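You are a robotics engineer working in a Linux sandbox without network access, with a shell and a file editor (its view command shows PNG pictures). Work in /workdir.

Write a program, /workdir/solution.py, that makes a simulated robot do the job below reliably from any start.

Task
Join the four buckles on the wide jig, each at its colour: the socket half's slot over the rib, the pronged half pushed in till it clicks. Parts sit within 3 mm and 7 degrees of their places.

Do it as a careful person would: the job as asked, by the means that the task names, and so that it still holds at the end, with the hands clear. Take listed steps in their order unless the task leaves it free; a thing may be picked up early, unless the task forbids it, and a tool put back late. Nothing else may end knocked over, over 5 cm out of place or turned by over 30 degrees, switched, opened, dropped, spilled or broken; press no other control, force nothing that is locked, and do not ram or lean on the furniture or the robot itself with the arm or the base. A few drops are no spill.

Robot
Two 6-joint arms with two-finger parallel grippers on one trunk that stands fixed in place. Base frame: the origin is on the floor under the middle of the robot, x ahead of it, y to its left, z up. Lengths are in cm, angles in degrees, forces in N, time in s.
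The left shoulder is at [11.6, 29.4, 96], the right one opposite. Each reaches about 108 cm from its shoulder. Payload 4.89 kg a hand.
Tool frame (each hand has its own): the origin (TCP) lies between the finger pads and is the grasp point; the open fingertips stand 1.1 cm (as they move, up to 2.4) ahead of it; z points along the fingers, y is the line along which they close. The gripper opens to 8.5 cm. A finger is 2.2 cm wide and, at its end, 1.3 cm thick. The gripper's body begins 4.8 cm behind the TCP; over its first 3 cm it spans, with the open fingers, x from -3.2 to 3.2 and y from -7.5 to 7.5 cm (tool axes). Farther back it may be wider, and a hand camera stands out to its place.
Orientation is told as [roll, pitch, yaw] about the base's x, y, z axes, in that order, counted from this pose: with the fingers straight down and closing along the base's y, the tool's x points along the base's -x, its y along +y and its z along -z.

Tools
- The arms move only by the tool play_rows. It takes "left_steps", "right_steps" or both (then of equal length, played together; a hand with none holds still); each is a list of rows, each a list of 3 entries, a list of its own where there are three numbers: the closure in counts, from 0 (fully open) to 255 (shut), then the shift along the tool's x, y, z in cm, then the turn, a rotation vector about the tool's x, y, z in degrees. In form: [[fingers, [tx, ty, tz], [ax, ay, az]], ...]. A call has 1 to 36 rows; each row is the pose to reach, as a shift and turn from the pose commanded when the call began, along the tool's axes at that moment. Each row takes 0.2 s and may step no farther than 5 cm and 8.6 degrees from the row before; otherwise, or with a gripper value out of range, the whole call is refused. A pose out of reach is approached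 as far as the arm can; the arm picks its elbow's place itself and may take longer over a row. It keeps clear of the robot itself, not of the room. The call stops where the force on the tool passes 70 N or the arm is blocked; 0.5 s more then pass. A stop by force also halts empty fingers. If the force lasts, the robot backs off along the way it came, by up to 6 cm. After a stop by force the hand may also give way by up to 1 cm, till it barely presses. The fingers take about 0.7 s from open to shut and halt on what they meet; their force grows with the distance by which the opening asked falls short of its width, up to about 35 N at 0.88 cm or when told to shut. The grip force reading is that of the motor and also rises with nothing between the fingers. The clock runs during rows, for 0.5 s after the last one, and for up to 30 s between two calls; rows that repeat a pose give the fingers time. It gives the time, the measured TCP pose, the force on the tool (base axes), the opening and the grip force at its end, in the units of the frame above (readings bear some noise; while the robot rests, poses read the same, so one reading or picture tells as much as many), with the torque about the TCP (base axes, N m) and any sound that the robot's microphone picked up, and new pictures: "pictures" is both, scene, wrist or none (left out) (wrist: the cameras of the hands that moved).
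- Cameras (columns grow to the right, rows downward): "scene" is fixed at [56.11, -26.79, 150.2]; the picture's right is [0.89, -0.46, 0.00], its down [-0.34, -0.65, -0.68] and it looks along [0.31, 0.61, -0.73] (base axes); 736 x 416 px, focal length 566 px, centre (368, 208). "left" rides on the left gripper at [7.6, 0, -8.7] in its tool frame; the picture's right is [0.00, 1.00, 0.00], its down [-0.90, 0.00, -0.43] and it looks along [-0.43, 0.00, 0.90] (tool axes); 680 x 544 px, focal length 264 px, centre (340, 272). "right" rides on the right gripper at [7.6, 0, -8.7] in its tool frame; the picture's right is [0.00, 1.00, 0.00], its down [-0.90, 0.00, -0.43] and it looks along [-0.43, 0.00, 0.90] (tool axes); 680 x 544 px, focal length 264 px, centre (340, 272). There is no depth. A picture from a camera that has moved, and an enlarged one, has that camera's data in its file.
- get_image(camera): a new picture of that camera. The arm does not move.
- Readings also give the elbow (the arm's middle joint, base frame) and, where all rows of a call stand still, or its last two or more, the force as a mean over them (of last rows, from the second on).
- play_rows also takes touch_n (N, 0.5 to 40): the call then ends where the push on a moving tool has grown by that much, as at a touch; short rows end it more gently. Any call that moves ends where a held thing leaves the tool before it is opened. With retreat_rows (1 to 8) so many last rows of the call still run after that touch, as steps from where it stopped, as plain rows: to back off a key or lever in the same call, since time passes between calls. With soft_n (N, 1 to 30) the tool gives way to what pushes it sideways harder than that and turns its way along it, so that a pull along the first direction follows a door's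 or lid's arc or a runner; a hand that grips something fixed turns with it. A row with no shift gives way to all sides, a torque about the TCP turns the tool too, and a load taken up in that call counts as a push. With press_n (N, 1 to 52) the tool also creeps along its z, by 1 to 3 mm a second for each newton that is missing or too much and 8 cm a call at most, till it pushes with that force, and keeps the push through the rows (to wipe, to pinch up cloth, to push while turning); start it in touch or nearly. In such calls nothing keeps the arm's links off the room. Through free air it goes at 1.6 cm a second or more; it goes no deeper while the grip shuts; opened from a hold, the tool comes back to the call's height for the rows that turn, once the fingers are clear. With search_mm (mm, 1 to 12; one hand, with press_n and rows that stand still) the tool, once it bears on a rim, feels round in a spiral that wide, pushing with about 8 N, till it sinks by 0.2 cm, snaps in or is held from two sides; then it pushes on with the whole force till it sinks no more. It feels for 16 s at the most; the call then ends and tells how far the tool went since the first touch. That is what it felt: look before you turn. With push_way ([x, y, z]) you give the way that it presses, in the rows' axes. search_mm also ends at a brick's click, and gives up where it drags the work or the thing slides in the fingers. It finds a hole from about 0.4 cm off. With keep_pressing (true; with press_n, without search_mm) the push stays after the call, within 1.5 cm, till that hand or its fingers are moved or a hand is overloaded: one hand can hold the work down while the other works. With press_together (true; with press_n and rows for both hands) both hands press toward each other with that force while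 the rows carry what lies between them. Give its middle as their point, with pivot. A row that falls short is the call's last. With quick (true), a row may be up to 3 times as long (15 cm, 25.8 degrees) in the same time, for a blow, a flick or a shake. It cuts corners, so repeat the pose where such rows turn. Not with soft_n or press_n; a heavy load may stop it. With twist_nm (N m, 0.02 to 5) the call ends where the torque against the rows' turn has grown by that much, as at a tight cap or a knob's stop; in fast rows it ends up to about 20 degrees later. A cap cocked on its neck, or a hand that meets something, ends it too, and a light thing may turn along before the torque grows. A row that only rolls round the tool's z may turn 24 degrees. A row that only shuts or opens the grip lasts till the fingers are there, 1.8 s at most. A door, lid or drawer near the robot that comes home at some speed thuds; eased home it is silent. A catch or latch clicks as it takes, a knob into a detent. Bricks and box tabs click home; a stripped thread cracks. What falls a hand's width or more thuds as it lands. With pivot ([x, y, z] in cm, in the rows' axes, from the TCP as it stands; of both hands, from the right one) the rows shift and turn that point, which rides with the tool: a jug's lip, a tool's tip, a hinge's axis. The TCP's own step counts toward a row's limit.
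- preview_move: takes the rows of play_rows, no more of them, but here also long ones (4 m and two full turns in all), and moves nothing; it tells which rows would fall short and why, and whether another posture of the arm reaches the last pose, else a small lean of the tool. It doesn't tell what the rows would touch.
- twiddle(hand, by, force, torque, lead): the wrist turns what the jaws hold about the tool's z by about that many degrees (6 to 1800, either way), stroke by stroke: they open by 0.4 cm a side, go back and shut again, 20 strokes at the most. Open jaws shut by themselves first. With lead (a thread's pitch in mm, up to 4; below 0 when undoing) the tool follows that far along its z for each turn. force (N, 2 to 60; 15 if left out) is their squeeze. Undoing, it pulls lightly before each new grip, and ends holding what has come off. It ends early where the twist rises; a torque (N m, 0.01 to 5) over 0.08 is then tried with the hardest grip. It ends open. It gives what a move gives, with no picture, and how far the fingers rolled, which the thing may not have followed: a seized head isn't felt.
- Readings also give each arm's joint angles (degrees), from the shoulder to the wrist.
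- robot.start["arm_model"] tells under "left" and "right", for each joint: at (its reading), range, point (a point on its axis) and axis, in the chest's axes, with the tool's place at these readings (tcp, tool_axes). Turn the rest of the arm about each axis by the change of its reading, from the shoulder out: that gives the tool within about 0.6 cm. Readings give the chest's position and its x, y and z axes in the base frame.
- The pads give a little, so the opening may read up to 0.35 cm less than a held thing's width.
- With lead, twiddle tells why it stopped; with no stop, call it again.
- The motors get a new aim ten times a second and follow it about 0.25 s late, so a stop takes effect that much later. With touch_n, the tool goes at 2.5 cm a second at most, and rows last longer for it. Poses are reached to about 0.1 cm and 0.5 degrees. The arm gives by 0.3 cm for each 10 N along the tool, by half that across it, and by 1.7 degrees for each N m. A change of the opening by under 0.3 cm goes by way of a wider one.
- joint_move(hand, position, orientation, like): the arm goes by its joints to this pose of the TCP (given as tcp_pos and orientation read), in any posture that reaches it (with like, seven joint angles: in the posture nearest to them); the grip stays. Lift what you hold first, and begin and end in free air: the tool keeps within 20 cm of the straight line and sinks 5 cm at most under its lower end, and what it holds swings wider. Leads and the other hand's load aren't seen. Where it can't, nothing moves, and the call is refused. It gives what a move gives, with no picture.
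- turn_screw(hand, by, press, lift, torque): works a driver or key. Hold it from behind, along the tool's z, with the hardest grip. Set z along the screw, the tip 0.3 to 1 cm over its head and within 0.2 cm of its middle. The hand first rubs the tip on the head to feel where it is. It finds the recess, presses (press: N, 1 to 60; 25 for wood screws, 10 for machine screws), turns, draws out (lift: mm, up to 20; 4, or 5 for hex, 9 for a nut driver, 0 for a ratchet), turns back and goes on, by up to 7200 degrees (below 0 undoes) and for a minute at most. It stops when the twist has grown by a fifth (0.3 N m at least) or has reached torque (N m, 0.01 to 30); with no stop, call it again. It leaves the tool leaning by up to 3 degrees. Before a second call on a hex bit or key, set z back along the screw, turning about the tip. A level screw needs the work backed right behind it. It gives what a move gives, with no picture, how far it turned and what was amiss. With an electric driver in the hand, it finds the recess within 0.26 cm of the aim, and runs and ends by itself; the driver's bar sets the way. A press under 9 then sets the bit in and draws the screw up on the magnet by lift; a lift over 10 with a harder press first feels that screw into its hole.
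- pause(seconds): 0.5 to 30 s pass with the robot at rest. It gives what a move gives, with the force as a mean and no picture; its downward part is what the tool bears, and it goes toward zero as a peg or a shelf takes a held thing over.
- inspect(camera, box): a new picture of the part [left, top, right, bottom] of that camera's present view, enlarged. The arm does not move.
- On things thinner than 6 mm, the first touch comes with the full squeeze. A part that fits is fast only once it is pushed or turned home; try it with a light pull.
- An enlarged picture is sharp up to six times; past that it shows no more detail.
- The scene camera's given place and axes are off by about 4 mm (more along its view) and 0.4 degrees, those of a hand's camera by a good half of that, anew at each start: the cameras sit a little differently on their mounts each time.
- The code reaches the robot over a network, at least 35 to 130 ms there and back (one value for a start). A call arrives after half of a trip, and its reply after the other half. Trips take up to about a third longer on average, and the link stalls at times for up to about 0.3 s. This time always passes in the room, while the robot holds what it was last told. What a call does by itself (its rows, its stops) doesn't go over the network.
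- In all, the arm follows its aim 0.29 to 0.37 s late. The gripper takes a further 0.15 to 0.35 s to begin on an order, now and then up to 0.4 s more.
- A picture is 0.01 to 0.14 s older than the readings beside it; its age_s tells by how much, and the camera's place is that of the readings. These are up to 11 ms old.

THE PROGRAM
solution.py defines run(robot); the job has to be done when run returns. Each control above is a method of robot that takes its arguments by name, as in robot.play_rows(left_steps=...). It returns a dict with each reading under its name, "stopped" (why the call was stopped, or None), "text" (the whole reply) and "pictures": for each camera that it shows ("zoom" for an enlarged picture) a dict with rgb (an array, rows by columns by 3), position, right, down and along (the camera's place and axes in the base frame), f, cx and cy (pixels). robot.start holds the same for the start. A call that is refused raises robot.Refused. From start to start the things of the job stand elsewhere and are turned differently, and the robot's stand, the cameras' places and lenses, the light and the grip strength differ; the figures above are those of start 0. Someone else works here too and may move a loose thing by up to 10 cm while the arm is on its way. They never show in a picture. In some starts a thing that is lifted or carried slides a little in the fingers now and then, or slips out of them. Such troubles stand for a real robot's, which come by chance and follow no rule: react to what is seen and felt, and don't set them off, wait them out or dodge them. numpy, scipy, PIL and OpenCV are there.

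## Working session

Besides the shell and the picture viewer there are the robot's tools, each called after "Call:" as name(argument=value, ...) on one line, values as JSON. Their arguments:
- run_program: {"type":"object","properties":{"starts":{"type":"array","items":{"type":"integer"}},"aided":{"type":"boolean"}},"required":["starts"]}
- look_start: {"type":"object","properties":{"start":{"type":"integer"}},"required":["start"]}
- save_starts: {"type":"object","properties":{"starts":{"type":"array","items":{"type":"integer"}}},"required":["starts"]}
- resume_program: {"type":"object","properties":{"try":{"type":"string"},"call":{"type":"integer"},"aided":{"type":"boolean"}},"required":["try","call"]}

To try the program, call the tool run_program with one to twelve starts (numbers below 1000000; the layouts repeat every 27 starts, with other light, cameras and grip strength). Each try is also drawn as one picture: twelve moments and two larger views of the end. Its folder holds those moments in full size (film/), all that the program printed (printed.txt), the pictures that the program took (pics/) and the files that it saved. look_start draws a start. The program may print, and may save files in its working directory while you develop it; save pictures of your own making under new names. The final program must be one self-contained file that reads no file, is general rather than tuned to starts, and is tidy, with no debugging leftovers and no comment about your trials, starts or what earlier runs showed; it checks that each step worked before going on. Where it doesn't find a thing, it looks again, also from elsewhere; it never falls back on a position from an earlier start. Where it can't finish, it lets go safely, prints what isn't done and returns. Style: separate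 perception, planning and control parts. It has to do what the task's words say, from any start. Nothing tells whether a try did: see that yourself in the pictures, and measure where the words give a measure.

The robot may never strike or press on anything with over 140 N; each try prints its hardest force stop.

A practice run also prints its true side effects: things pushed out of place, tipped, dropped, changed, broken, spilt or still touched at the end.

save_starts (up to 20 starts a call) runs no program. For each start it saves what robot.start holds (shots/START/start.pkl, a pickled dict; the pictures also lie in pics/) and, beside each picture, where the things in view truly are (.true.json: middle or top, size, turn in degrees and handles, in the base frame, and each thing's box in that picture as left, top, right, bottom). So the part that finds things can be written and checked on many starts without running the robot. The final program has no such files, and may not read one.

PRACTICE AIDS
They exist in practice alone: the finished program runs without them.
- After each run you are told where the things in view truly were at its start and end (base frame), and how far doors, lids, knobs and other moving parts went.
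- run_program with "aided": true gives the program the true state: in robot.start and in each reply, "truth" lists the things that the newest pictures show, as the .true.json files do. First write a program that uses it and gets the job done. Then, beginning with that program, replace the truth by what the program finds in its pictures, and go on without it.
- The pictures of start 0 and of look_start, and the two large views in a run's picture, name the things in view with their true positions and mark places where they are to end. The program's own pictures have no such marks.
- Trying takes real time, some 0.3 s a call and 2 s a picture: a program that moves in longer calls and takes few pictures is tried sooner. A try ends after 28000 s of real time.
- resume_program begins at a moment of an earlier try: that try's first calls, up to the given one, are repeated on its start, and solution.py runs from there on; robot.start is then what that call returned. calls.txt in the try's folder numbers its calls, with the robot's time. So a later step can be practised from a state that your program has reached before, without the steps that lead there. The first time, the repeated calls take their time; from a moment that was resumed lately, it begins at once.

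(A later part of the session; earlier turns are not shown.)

Call:
run_program(starts=[70070,70047,70025,223,235,219,226,70044,70041,70031,70022,70001])

```text
start 70070: the program ran to its end; ended at 331 s after 170 calls; force stops 0; side effects: none; picture: runs/030_start70070/film.png
truly, at the start (base frame, cm): buckle socket half middle [74.7, -31.7, 74.6], turned -109.0 degrees; buckle socket half middle [93.0, -14.4, 74.6], turned -132.0 degrees; buckle socket half middle [68.4, -43.7, 74.6], turned -164.0 degrees; buckle socket half middle [85.2, -23.1, 74.6], turned -123.0 degrees; buckle prong half middle [76.5, -17.2, 74.6], turned -150.0 degrees; buckle prong half middle [62.0, -38.5, 74.6], turned -127.0 degrees; buckle prong half middle [81.7, -12.0, 74.6], turned -119.0 degrees; buckle prong half middle [71.7, -22.9, 74.6], turned -135.0 degrees; large lock plunger middle [49.3, -54.5, 76.1], turned -135.0 degrees; large lock plunger middle [44.0, -59.8, 76.1], turned -135.0 degrees; large lock shell middle [55.6, -60.9, 76.4], turned -135.0 degrees; lock parts board middle [47.1, -62.9, 75.6], turned -135.0 degrees; large lock shell middle [50.3, -66.2, 76.4], turned -135.0 degrees; large lock plunger middle [38.7, -65.1, 76.1], turned -135.0 degrees; large lock spring middle [41.8, -68.2, 75.7], turned -135.0 degrees; large lock shell middle [45.0, -71.5, 76.4], turned -135.0 degrees
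truly, at the end (base frame, cm): buckle socket half middle [100.8, -32.5, 75.6], turned -135.0 degrees; buckle socket half middle [95.9, -37.2, 75.6], turned -135.0 degrees; buckle socket half middle [90.7, -42.1, 75.6], turned -135.0 degrees; buckle socket half middle [85.1, -47.5, 75.6], turned -135.0 degrees; buckle prong half middle [99.2, -30.9, 75.6], turned -135.0 degrees; buckle prong half middle [94.3, -35.6, 75.6], turned -135.0 degrees; buckle prong half middle [89.1, -40.5, 75.6], turned -135.0 degrees; buckle prong half middle [83.5, -45.9, 75.6], turned -135.0 degrees; leaflet middle [107.4, -51.9, 87.3], turned -134.0 degrees
All four buckles are joined.

start 70047: the program ran to its end; ended at 336 s after 171 calls; force stops 0; side effects: none; picture: runs/030_start70047/film.png
truly, at the start (base frame, cm): buckle socket half middle [79.8, -26.7, 74.6], turned -146.0 degrees; buckle socket half middle [100.5, -11.2, 74.6], turned -118.0 degrees; buckle socket half middle [75.0, -42.6, 74.6], turned -130.0 degrees; buckle socket half middle [85.6, -21.7, 74.6], turned -139.0 degrees; buckle prong half middle [92.3, -16.6, 74.6], turned -139.0 degrees; buckle prong half middle [63.4, -30.6, 74.6], turned -132.0 degrees; buckle prong half middle [89.6, -7.4, 74.6], turned -134.0 degrees; buckle prong half middle [73.0, -22.2, 74.6], turned -142.0 degrees; large lock plunger middle [52.8, -51.0, 76.1], turned -135.0 degrees; large lock shell middle [59.2, -57.3, 76.4], turned -135.0 degrees; large lock plunger middle [47.5, -56.3, 76.1], turned -135.0 degrees; large lock shell middle [53.9, -62.7, 76.4], turned -135.0 degrees; lock parts board middle [50.6, -59.4, 75.6], turned -135.0 degrees; large lock plunger middle [42.2, -61.6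, 76.1], turned -135.0 degrees; large lock spring middle [45.3, -64.7, 75.7], turned -135.0 degrees; large lock shell middle [48.6, -68.0, 76.4], turned -135.0 degrees
truly, at the end (base frame, cm): buckle socket half middle [104.4, -28.9, 75.6], turned -135.0 degrees; buckle socket half middle [99.5, -33.7, 75.6], turned -135.0 degrees; buckle socket half middle [94.2, -38.7, 75.6], turned -135.0 degrees; buckle socket half middle [88.6, -44.0, 75.6], turned -135.0 degrees; buckle prong half middle [102.7, -27.3, 75.6], turned -135.0 degrees; buckle prong half middle [97.9, -32.0, 75.6], turned -135.0 degrees; buckle prong half middle [92.6, -37.1, 75.6], turned -135.0 degrees; buckle prong half middle [87.0, -42.4, 75.6], turned -135.0 degrees; leaflet middle [115.5, -44.9, 87.3], turned -137.0 degrees
All four buckles are joined.

start 70025: the program ran to its end; ended at 438 s after 220 calls; force stops 0; side effects: none; picture: runs/030_start70025/film.png
truly, at the start (base frame, cm): buckle socket half middle [71.3, -39.8, 74.6], turned -111.0 degrees; buckle socket half middle [82.9, -27.0, 74.6], turned -122.0 degrees; buckle socket half middle [65.4, -49.1, 74.6], turned -133.0 degrees; buckle socket half middle [78.2, -34.9, 74.6], turned -134.0 degrees; buckle prong half middle [70.8, -26.9, 74.6], turned -107.0 degrees; buckle prong half middle [56.7, -40.6, 74.6], turned -124.0 degrees; buckle prong half middle [90.9, -21.6, 74.6], turned -121.0 degrees; buckle prong half middle [65.4, -32.1, 74.6], turned -142.0 degrees; large lock plunger middle [42.2, -61.6, 76.1], turned -135.0 degrees; large lock shell middle [48.6, -68.0, 76.4], turned -135.0 degrees; large lock plunger middle [36.9, -66.9, 76.1], turned -135.0 degrees; large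 lock spring middle [40.0, -70.0, 75.7], turned -135.0 degrees; large lock shell middle [43.3, -73.3, 76.4], turned -135.0 degrees; lock parts board middle [40.0, -70.0, 75.6], turned -135.0 degrees; large lock plunger middle [31.6, -72.2, 76.1], turned -135.0 degrees; large lock spring middle [34.7, -75.3, 75.7], turned -135.0 degrees
truly, at the end (base frame, cm): buckle socket half middle [93.8, -39.5, 75.6], turned -135.0 degrees; buckle socket half middle [88.9, -44.3, 75.6], turned -135.0 degrees; buckle socket half middle [83.7, -49.2, 75.6], turned -135.0 degrees; buckle socket half middle [77.9, -54.7, 75.6], turned -135.0 degrees; buckle prong half middle [92.2, -37.9, 75.6], turned -135.0 degrees; buckle prong half middle [87.2, -42.7, 75.6], turned -135.0 degrees; buckle prong half middle [82.0, -47.6, 75.6], turned -135.0 degrees; buckle prong half middle [76.3, -53.1, 75.6], turned -135.0 degrees
red socket half: it is not between the fingers
blue socket half: it is not between the fingers
black socket half: it is not between the fingers
All four buckles are joined.

start 223: the program ran to its end; ended at 320 s after 177 calls; force stops 0; side effects: none; picture: runs/030_start223/film.png
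truly, at the start (base frame, cm): buckle socket half middle [81.6, -33.3, 74.6], turned -142.0 degrees; buckle socket half middle [102.3, -17.0, 74.6], turned -108.0 degrees; buckle socket half middle [71.2, -43.1, 74.6], turned -171.0 degrees; buckle socket half middle [83.5, -25.1, 74.6], turned -131.0 degrees; buckle prong half middle [82.5, -14.6, 74.6], turned -146.0 degrees; buckle prong half middle [60.9, -41.3, 74.6], turned -131.0 degrees; buckle prong half middle [88.0, -10.1, 74.6], turned -115.0 degrees; buckle prong half middle [71.6, -22.2, 74.6], turned -144.0 degrees; large lock plunger middle [49.3, -54.5, 76.1], turned -135.0 degrees; large lock shell middle [55.6, -60.9, 76.4], turned -135.0 degrees; large lock plunger middle [44.0, -59.8, 76.1], turned -135.0 degrees; large lock spring middle [47.1, -62.9, 75.7], turned -135.0 degrees; lock parts board middle [47.1, -62.9, 75.6], turned -135.0 degrees; large lock shell middle [50.3, -66.2, 76.4], turned -135.0 degrees; large lock plunger middle [38.7, -65.1, 76.1], turned -135.0 degrees; large lock spring middle [41.8, -68.2, 75.7], turned -135.0 degrees
truly, at the end (base frame, cm): buckle socket half middle [100.9, -32.5, 75.6], turned -135.0 degrees; buckle socket half middle [95.9, -37.2, 75.6], turned -135.0 degrees; buckle socket half middle [90.6, -42.2, 75.6], turned -135.0 degrees; buckle socket half middle [85.0, -47.6, 75.6], turned -135.0 degrees; buckle prong half middle [99.2, -30.8, 75.6], turned -135.0 degrees; buckle prong half middle [94.3, -35.6, 75.6], turned -135.0 degrees; buckle prong half middle [89.0, -40.6, 75.6], turned -135.0 degrees; buckle prong half middle [83.4, -46.0, 75.6], turned -135.0 degrees; leaflet middle [107.8, -50.1, 87.3], turned -128.0 degrees
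All four buckles are joined.

start 235: the program ran to its end; ended at 320 s after 170 calls; force stops 0; side effects: none; picture: runs/030_start235/film.png
truly, at the start (base frame, cm): buckle socket half middle [77.4, 22.5, 74.6], turned -96.0 degrees; buckle socket half middle [80.5, 48.0, 74.6], turned -72.0 degrees; buckle socket half middle [80.9, 6.6, 74.6], turned -123.0 degrees; buckle socket half middle [77.1, 34.5, 74.6], turned -83.0 degrees; buckle prong half middle [68.6, 32.0, 74.6], turned -81.0 degrees; buckle prong half middle [80.1, 15.8, 74.6], turned -111.0 degrees; buckle prong half middle [67.9, 39.7, 74.6], turned -62.0 degrees; buckle prong half middle [67.8, 24.7, 74.6], turned -103.0 degrees; large lock plunger middle [73.4, -13.7, 76.1], turned -90.0 degrees; large lock plunger middle [73.4, -21.2, 76.1], turned -90.0 degrees; large lock shell middle [82.4, -13.7, 76.4], turned -90.0 degrees; lock parts board middle [77.8, -21.2, 75.6], turned -90.0 degrees; large lock plunger middle [73.4, -28.7, 76.1], turned -90.0 degrees; large lock shell middle [82.4, -21.2, 76.4], turned -90.0 degrees
truly, at the end (base frame, cm): buckle socket half middle [94.3, 38.2, 75.6], turned -90.0 degrees; buckle socket half middle [94.2, 31.5, 75.6], turned -90.0 degrees; buckle socket half middle [94.0, 24.3, 75.6], turned -90.0 degrees; buckle socket half middle [93.8, 16.5, 75.6], turned -90.0 degrees; buckle prong half middle [92.0, 38.2, 75.6], turned -90.0 degrees; buckle prong half middle [91.9, 31.5, 75.6], turned -90.0 degrees; buckle prong half middle [91.7, 24.3, 75.6], turned -90.0 degrees; buckle prong half middle [91.5, 16.5, 75.6], turned -90.0 degrees; large lock plunger middle [73.4, -13.7, 76.1], turned -90.0 degrees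; large lock plunger middle [73.4, -21.2, 76.1], turned -90.0 degrees; leaflet middle [114.3, 29.7, 87.3], turned -100.0 degrees
black socket half: it is not between the fingers
All four buckles are joined.

start 219: the program ran to its end; ended at 349 s after 192 calls; force stops 0; side effects: none; picture: runs/030_start219/film.png
truly, at the start (base frame, cm): buckle socket half middle [77.5, 22.2, 74.6], turned -90.0 degrees; buckle socket half middle [78.1, 47.6, 74.6], turned -57.0 degrees; buckle socket half middle [90.7, 4.5, 74.6], turned -99.0 degrees; buckle socket half middle [79.7, 34.3, 74.6], turned -83.0 degrees; buckle prong half middle [70.6, 33.4, 74.6], turned -96.0 degrees; buckle prong half middle [77.1, 8.7, 74.6], turned -119.0 degrees; buckle prong half middle [67.0, 41.2, 74.6], turned -80.0 degrees; buckle prong half middle [66.5, 24.4, 74.6], turned -95.0 degrees; large lock plunger middle [73.4, -13.7, 76.1], turned -90.0 degrees; large lock spring middle [77.8, -13.7, 75.7], turned -90.0 degrees; large lock plunger middle [73.4, -21.2, 76.1], turned -90.0 degrees; large lock shell middle [82.4, -13.7, 76.4], turned -90.0 degrees; lock parts board middle [77.8, -21.2, 75.6], turned -90.0 degrees; large lock shell middle [82.4, -21.2, 76.4], turned -90.0 degrees; large lock plunger middle [73.4, -28.7, 76.1], turned -90.0 degrees; large lock spring middle [77.8, -28.7, 75.7], turned -90.0 degrees
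truly, at the end (base frame, cm): buckle socket half middle [94.3, 38.3, 75.6], turned -90.0 degrees; buckle socket half middle [94.2, 31.4, 75.6], turned -90.0 degrees; buckle socket half middle [94.0, 24.2, 75.6], turned -90.0 degrees; buckle socket half middle [93.8, 16.4, 75.6], turned -90.0 degrees; buckle prong half middle [92.0, 38.3, 75.6], turned -90.0 degrees; buckle prong half middle [91.9, 31.4, 75.6], turned -90.0 degrees; buckle prong half middle [91.7, 24.2, 75.6], turned -90.0 degrees; buckle prong half middle [91.5, 16.4, 75.6], turned -90.0 degrees; large lock plunger middle [73.4, -21.2, 76.1], turned -90.0 degrees; large lock plunger middle [73.4, -13.7, 76.1], turned -90.0 degrees; large lock plunger middle [73.4, -28.7, 76.1], turned -90.0 degrees; lock parts board middle [77.8, -21.2, 75.6], turned -90.0 degrees; large lock shell middle [82.4, -21.2, 76.4], turned -90.0 degrees; leaflet middle [113.6, 31.4, 87.3], turned -91.0 degrees; large lock shell middle [82.4, -13.7, 76.4], turned -90.0 degrees; large lock shell middle [82.4, -28.7, 76.4], turned -90.0 degrees
black socket half: it is no longer where it was seen
All four buckles are joined.

start 226: the program ran to its end; ended at 353 s after 204 calls; force stops 0; side effects: none; picture: runs/030_start226/film.png
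truly, at the start (base frame, cm): buckle socket half middle [85.5, -28.9, 74.6], turned -107.0 degrees; buckle socket half middle [95.9, -10.5, 74.6], turned -134.0 degrees; buckle socket half middle [73.7, -34.4, 74.6], turned -157.0 degrees; buckle socket half middle [89.5, -20.8, 74.6], turned -111.0 degrees; buckle prong half middle [84.1, -13.7, 74.6], turned -129.0 degrees; buckle prong half middle [63.5, -36.0, 74.6], turned -137.0 degrees; buckle prong half middle [87.7, -7.1, 74.6], turned -146.0 degrees; buckle prong half middle [74.3, -21.4, 74.6], turned -152.0 degrees; large lock plunger middle [52.8, -51.0, 76.1], turned -135.0 degrees; large lock shell middle [59.2, -57.3, 76.4], turned -135.0 degrees; large lock plunger middle [47.5, -56.3, 76.1], turned -135.0 degrees; large lock spring middle [50.6, -59.4, 75.7], turned -135.0 degrees; large lock shell middle [53.9, -62.7, 76.4], turned -135.0 degrees; lock parts board middle [50.6, -59.4, 75.6], turned -135.0 degrees; large lock plunger middle [42.2, -61.6, 76.1], turned -135.0 degrees; large lock spring middle [45.3, -64.7, 75.7], turned -135.0 degrees
truly, at the end (base frame, cm): buckle socket half middle [104.4, -28.9, 75.6], turned -136.0 degrees; buckle socket half middle [99.5, -33.7, 75.6], turned -135.0 degrees; buckle socket half middle [94.3, -38.6, 75.6], turned -135.0 degrees; buckle socket half middle [88.6, -44.0, 75.6], turned -135.0 degrees; buckle prong half middle [102.8, -27.2, 75.6], turned -136.0 degrees; buckle prong half middle [97.9, -32.0, 75.6], turned -135.0 degrees; buckle prong half middle [92.6, -37.0, 75.6], turned -135.0 degrees; buckle prong half middle [87.0, -42.4, 75.6], turned -135.0 degrees; leaflet middle [109.2, -51.6, 87.3], turned -126.0 degrees
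black pronged half: it is no longer where it was seen
All four buckles are joined.

start 70044: the program ran to its end; ended at 516 s after 240 calls; force stops 0; side effects: none; picture: runs/030_start70044/film.png
truly, at the start (base frame, cm): buckle socket half middle [76.2, -28.5, 74.6], turned -158.0 degrees; buckle socket half middle [92.2, -19.9, 74.6], turned -114.0 degrees; buckle socket half middle [74.2, -50.6, 74.6], turned -120.0 degrees; buckle socket half middle [86.1, -24.2, 74.6], turned -123.0 degrees; buckle prong half middle [77.7, -18.2, 74.6], turned -107.0 degrees; buckle prong half middle [64.4, -43.2, 74.6], turned -128.0 degrees; buckle prong half middle [93.7, -10.2, 74.6], turned -150.0 degrees; buckle prong half middle [68.7, -24.2, 74.6], turned -134.0 degrees; large lock plunger middle [49.3, -54.5, 76.1], turned -135.0 degrees; large lock spring middle [52.4, -57.6, 75.7], turned -135.0 degrees; large lock shell middle [55.6, -60.9, 76.4], turned -135.0 degrees; large lock plunger middle [44.0, -59.8, 76.1], turned -135.0 degrees; large lock spring middle [47.1, -62.9, 75.7], turned -135.0 degrees; large lock shell middle [50.3, -66.2, 76.4], turned -135.0 degrees; lock parts board middle [47.1, -62.9, 75.6], turned -135.0 degrees; large lock plunger middle [38.7, -65.1, 76.1], turned -135.0 degrees
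truly, at the end (base frame, cm): buckle socket half middle [100.9, -32.5, 75.6], turned -135.0 degrees; buckle socket half middle [96.0, -37.2, 75.6], turned -135.0 degrees; buckle socket half middle [90.7, -42.2, 75.6], turned -135.0 degrees; buckle socket half middle [85.1, -47.5, 75.6], turned -135.0 degrees; buckle prong half middle [99.2, -30.8, 75.6], turned -135.0 degrees; buckle prong half middle [94.3, -35.6, 75.6], turned -135.0 degrees; buckle prong half middle [89.1, -40.5, 75.6], turned -135.0 degrees; buckle prong half middle [83.5, -45.9, 75.6], turned -135.0 degrees
red socket half: the arm was stopped: stopped in row 8 (right hand): the held thing left the tool; the commanded pose is now the measured one
black socket half: it is not between the fingers
All four buckles are joined.

start 70041: the program ran to its end; ended at 356 s after 190 calls; force stops 0; side effects: none; picture: runs/030_start70041/film.png
truly, at the start (base frame, cm): buckle socket half middle [77.5, 22.2, 74.6], turned -90.0 degrees; buckle socket half middle [78.1, 47.6, 74.6], turned -57.0 degrees; buckle socket half middle [90.7, 4.5, 74.6], turned -99.0 degrees; buckle socket half middle [79.7, 34.3, 74.6], turned -83.0 degrees; buckle prong half middle [70.6, 33.4, 74.6], turned -96.0 degrees; buckle prong half middle [77.1, 8.7, 74.6], turned -119.0 degrees; buckle prong half middle [67.0, 41.2, 74.6], turned -80.0 degrees; buckle prong half middle [66.5, 24.4, 74.6], turned -95.0 degrees; large lock plunger middle [73.4, -13.7, 76.1], turned -90.0 degrees; large lock spring middle [77.8, -13.7, 75.7], turned -90.0 degrees; large lock plunger middle [73.4, -21.2, 76.1], turned -90.0 degrees; large lock shell middle [82.4, -13.7, 76.4], turned -90.0 degrees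; lock parts board middle [77.8, -21.2, 75.6], turned -90.0 degrees
truly, at the end (base frame, cm): buckle socket half middle [94.3, 38.3, 75.6], turned -90.0 degrees; buckle socket half middle [94.2, 31.5, 75.6], turned -90.0 degrees; buckle socket half middle [94.0, 24.3, 75.6], turned -90.0 degrees; buckle socket half middle [93.8, 16.5, 75.6], turned -90.0 degrees; buckle prong half middle [92.0, 38.3, 75.6], turned -90.0 degrees; buckle prong half middle [91.9, 31.5, 75.6], turned -90.0 degrees; buckle prong half middle [91.7, 24.3, 75.6], turned -90.0 degrees; buckle prong half middle [91.5, 16.5, 75.6], turned -90.0 degrees; leaflet middle [113.6, 31.4, 87.3], turned -91.0 degrees; large lock plunger middle [73.4, -13.7, 76.1], turned -90.0 degrees
red socket half: the arm was stopped: stopped in row 8 (left hand): the held thing left the tool; the commanded pose is now the measured one
All four buckles are joined.

start 70031: the program ran to its end; ended at 370 s after 203 calls; force stops 0; side effects: none; picture: runs/030_start70031/film.png
truly, at the start (base frame, cm): buckle socket half middle [74.7, -39.1, 74.6], turned -164.0 degrees; buckle socket half middle [89.6, -16.6, 74.6], turned -161.0 degrees; buckle socket half middle [72.9, -51.2, 74.6], turned -154.0 degrees; buckle socket half middle [84.8, -25.0, 74.6], turned -105.0 degrees; buckle prong half middle [82.8, -11.4, 74.6], turned -157.0 degrees; buckle prong half middle [64.8, -32.7, 74.6], turned -154.0 degrees; buckle prong half middle [97.7, -10.9, 74.6], turned -146.0 degrees; buckle prong half middle [72.3, -25.8, 74.6], turned -136.0 degrees; large lock plunger middle [49.3, -54.5, 76.1], turned -135.0 degrees; large lock plunger middle [44.0, -59.8, 76.1], turned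 -135.0 degrees; large lock shell middle [55.6, -60.9, 76.4], turned -135.0 degrees; lock parts board middle [47.1, -62.9, 75.6], turned -135.0 degrees; large lock plunger middle [38.7, -65.1, 76.1], turned -135.0 degrees; large lock shell middle [50.3, -66.2, 76.4], turned -135.0 degrees; large lock spring middle [41.8, -68.2, 75.7], turned -135.0 degrees; large lock shell middle [45.0, -71.5, 76.4], turned -135.0 degrees
truly, at the end (base frame, cm): buckle socket half middle [100.8, -32.5, 75.6], turned -135.0 degrees; buckle socket half middle [95.9, -37.3, 75.6], turned -135.0 degrees; buckle socket half middle [90.7, -42.2, 75.6], turned -135.0 degrees; buckle socket half middle [85.1, -47.5, 75.6], turned -135.0 degrees; buckle prong half middle [99.2, -30.9, 75.6], turned -135.0 degrees; buckle prong half middle [94.3, -35.6, 75.6], turned -135.0 degrees; buckle prong half middle [89.1, -40.5, 75.6], turned -135.0 degrees; buckle prong half middle [83.5, -45.9, 75.6], turned -135.0 degrees
All four buckles are joined.

start 70022: the program ran to its end; ended at 305 s after 170 calls; force stops 0; side effects: none; picture: runs/030_start70022/film.png
truly, at the start (base frame, cm): buckle socket half middle [77.3, -36.0, 74.6], turned -143.0 degrees; buckle socket half middle [100.3, -16.7, 74.6], turned -139.0 degrees; buckle socket half middle [73.9, -48.8, 74.6], turned -168.0 degrees; buckle socket half middle [86.7, -24.2, 74.6], turned -130.0 degrees; buckle prong half middle [76.4, -19.7, 74.6], turned -163.0 degrees; buckle prong half middle [65.0, -41.7, 74.6], turned -168.0 degrees; buckle prong half middle [88.3, -8.8, 74.6], turned -166.0 degrees; buckle prong half middle [71.6, -26.0, 74.6], turned -145.0 degrees; large lock plunger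 middle [49.3, -54.5, 76.1], turned -135.0 degrees; large lock plunger middle [44.0, -59.8, 76.1], turned -135.0 degrees; large lock shell middle [55.6, -60.9, 76.4], turned -135.0 degrees; large lock spring middle [47.1, -62.9, 75.7], turned -135.0 degrees; large lock shell middle [50.3, -66.2, 76.4], turned -135.0 degrees; lock parts board middle [47.1, -62.9, 75.6], turned -135.0 degrees; large lock plunger middle [38.7, -65.1, 76.1], turned -135.0 degrees; large lock spring middle [41.8, -68.2, 75.7], turned -135.0 degrees
truly, at the end (base frame, cm): buckle socket half middle [100.8, -32.5, 75.6], turned -135.0 degrees; buckle socket half middle [96.0, -37.2, 75.6], turned -135.0 degrees; buckle socket half middle [90.6, -42.2, 75.6], turned -135.0 degrees; buckle socket half middle [85.1, -47.5, 75.6], turned -135.0 degrees; buckle prong half middle [99.2, -30.9, 75.6], turned -135.0 degrees; buckle prong half middle [94.3, -35.6, 75.6], turned -135.0 degrees; buckle prong half middle [89.0, -40.6, 75.6], turned -135.0 degrees; buckle prong half middle [83.5, -45.9, 75.6], turned -135.0 degrees; leaflet middle [106.0, -56.2, 87.3], turned -134.0 degrees
All four buckles are joined.

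start 70001: the program ran to its end; ended at 382 s after 199 calls; force stops 0; side effects: none; picture: runs/030_start70001/film.png
truly, at the start (base frame, cm): buckle socket half middle [77.6, -30.9, 74.6], turned -123.0 degrees; buckle socket half middle [105.9, -21.7, 74.6], turned -109.0 degrees; buckle socket half middle [74.8, -39.4, 74.6], turned -159.0 degrees; buckle socket half middle [85.5, -28.8, 74.6], turned -144.0 degrees; buckle prong half middle [81.8, -12.8, 74.6], turned -107.0 degrees; buckle prong half middle [61.3, -41.8, 74.6], turned -112.0 degrees; buckle prong half middle [93.2, -9.8, 74.6], turned -118.0 degrees; buckle prong half middle [72.8, -22.7, 74.6], turned -124.0 degrees; large lock plunger middle [49.3, -54.5, 76.1], turned -135.0 degrees; large lock spring middle [52.4, -57.6, 75.7], turned -135.0 degrees; large lock plunger middle [44.0, -59.8, 76.1], turned -135.0 degrees; large lock shell middle [55.6, -60.9, 76.4], turned -135.0 degrees; large lock spring middle [47.1, -62.9, 75.7], turned -135.0 degrees; lock parts board middle [47.1, -62.9, 75.6], turned -135.0 degrees; large lock shell middle [50.3, -66.2, 76.4], turned -135.0 degrees; large lock plunger middle [38.7, -65.1, 76.1], turned -135.0 degrees
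truly, at the end (base frame, cm): buckle socket half middle [100.8, -32.5, 75.6], turned -135.0 degrees; buckle socket half middle [95.9, -37.2, 75.6], turned -135.0 degrees; buckle socket half middle [90.7, -42.2, 75.6], turned -135.0 degrees; buckle socket half middle [85.1, -47.5, 75.6], turned -135.0 degrees; buckle prong half middle [99.2, -30.9, 75.6], turned -135.0 degrees; buckle prong half middle [94.3, -35.6, 75.6], turned -135.0 degrees; buckle prong half middle [89.1, -40.6, 75.6], turned -135.0 degrees; buckle prong half middle [83.5, -45.9, 75.6], turned -135.0 degrees; leaflet middle [108.0, -46.9, 87.3], turned -127.0 degrees
red socket half: it is no longer where it was seen
All four buckles are joined.
```

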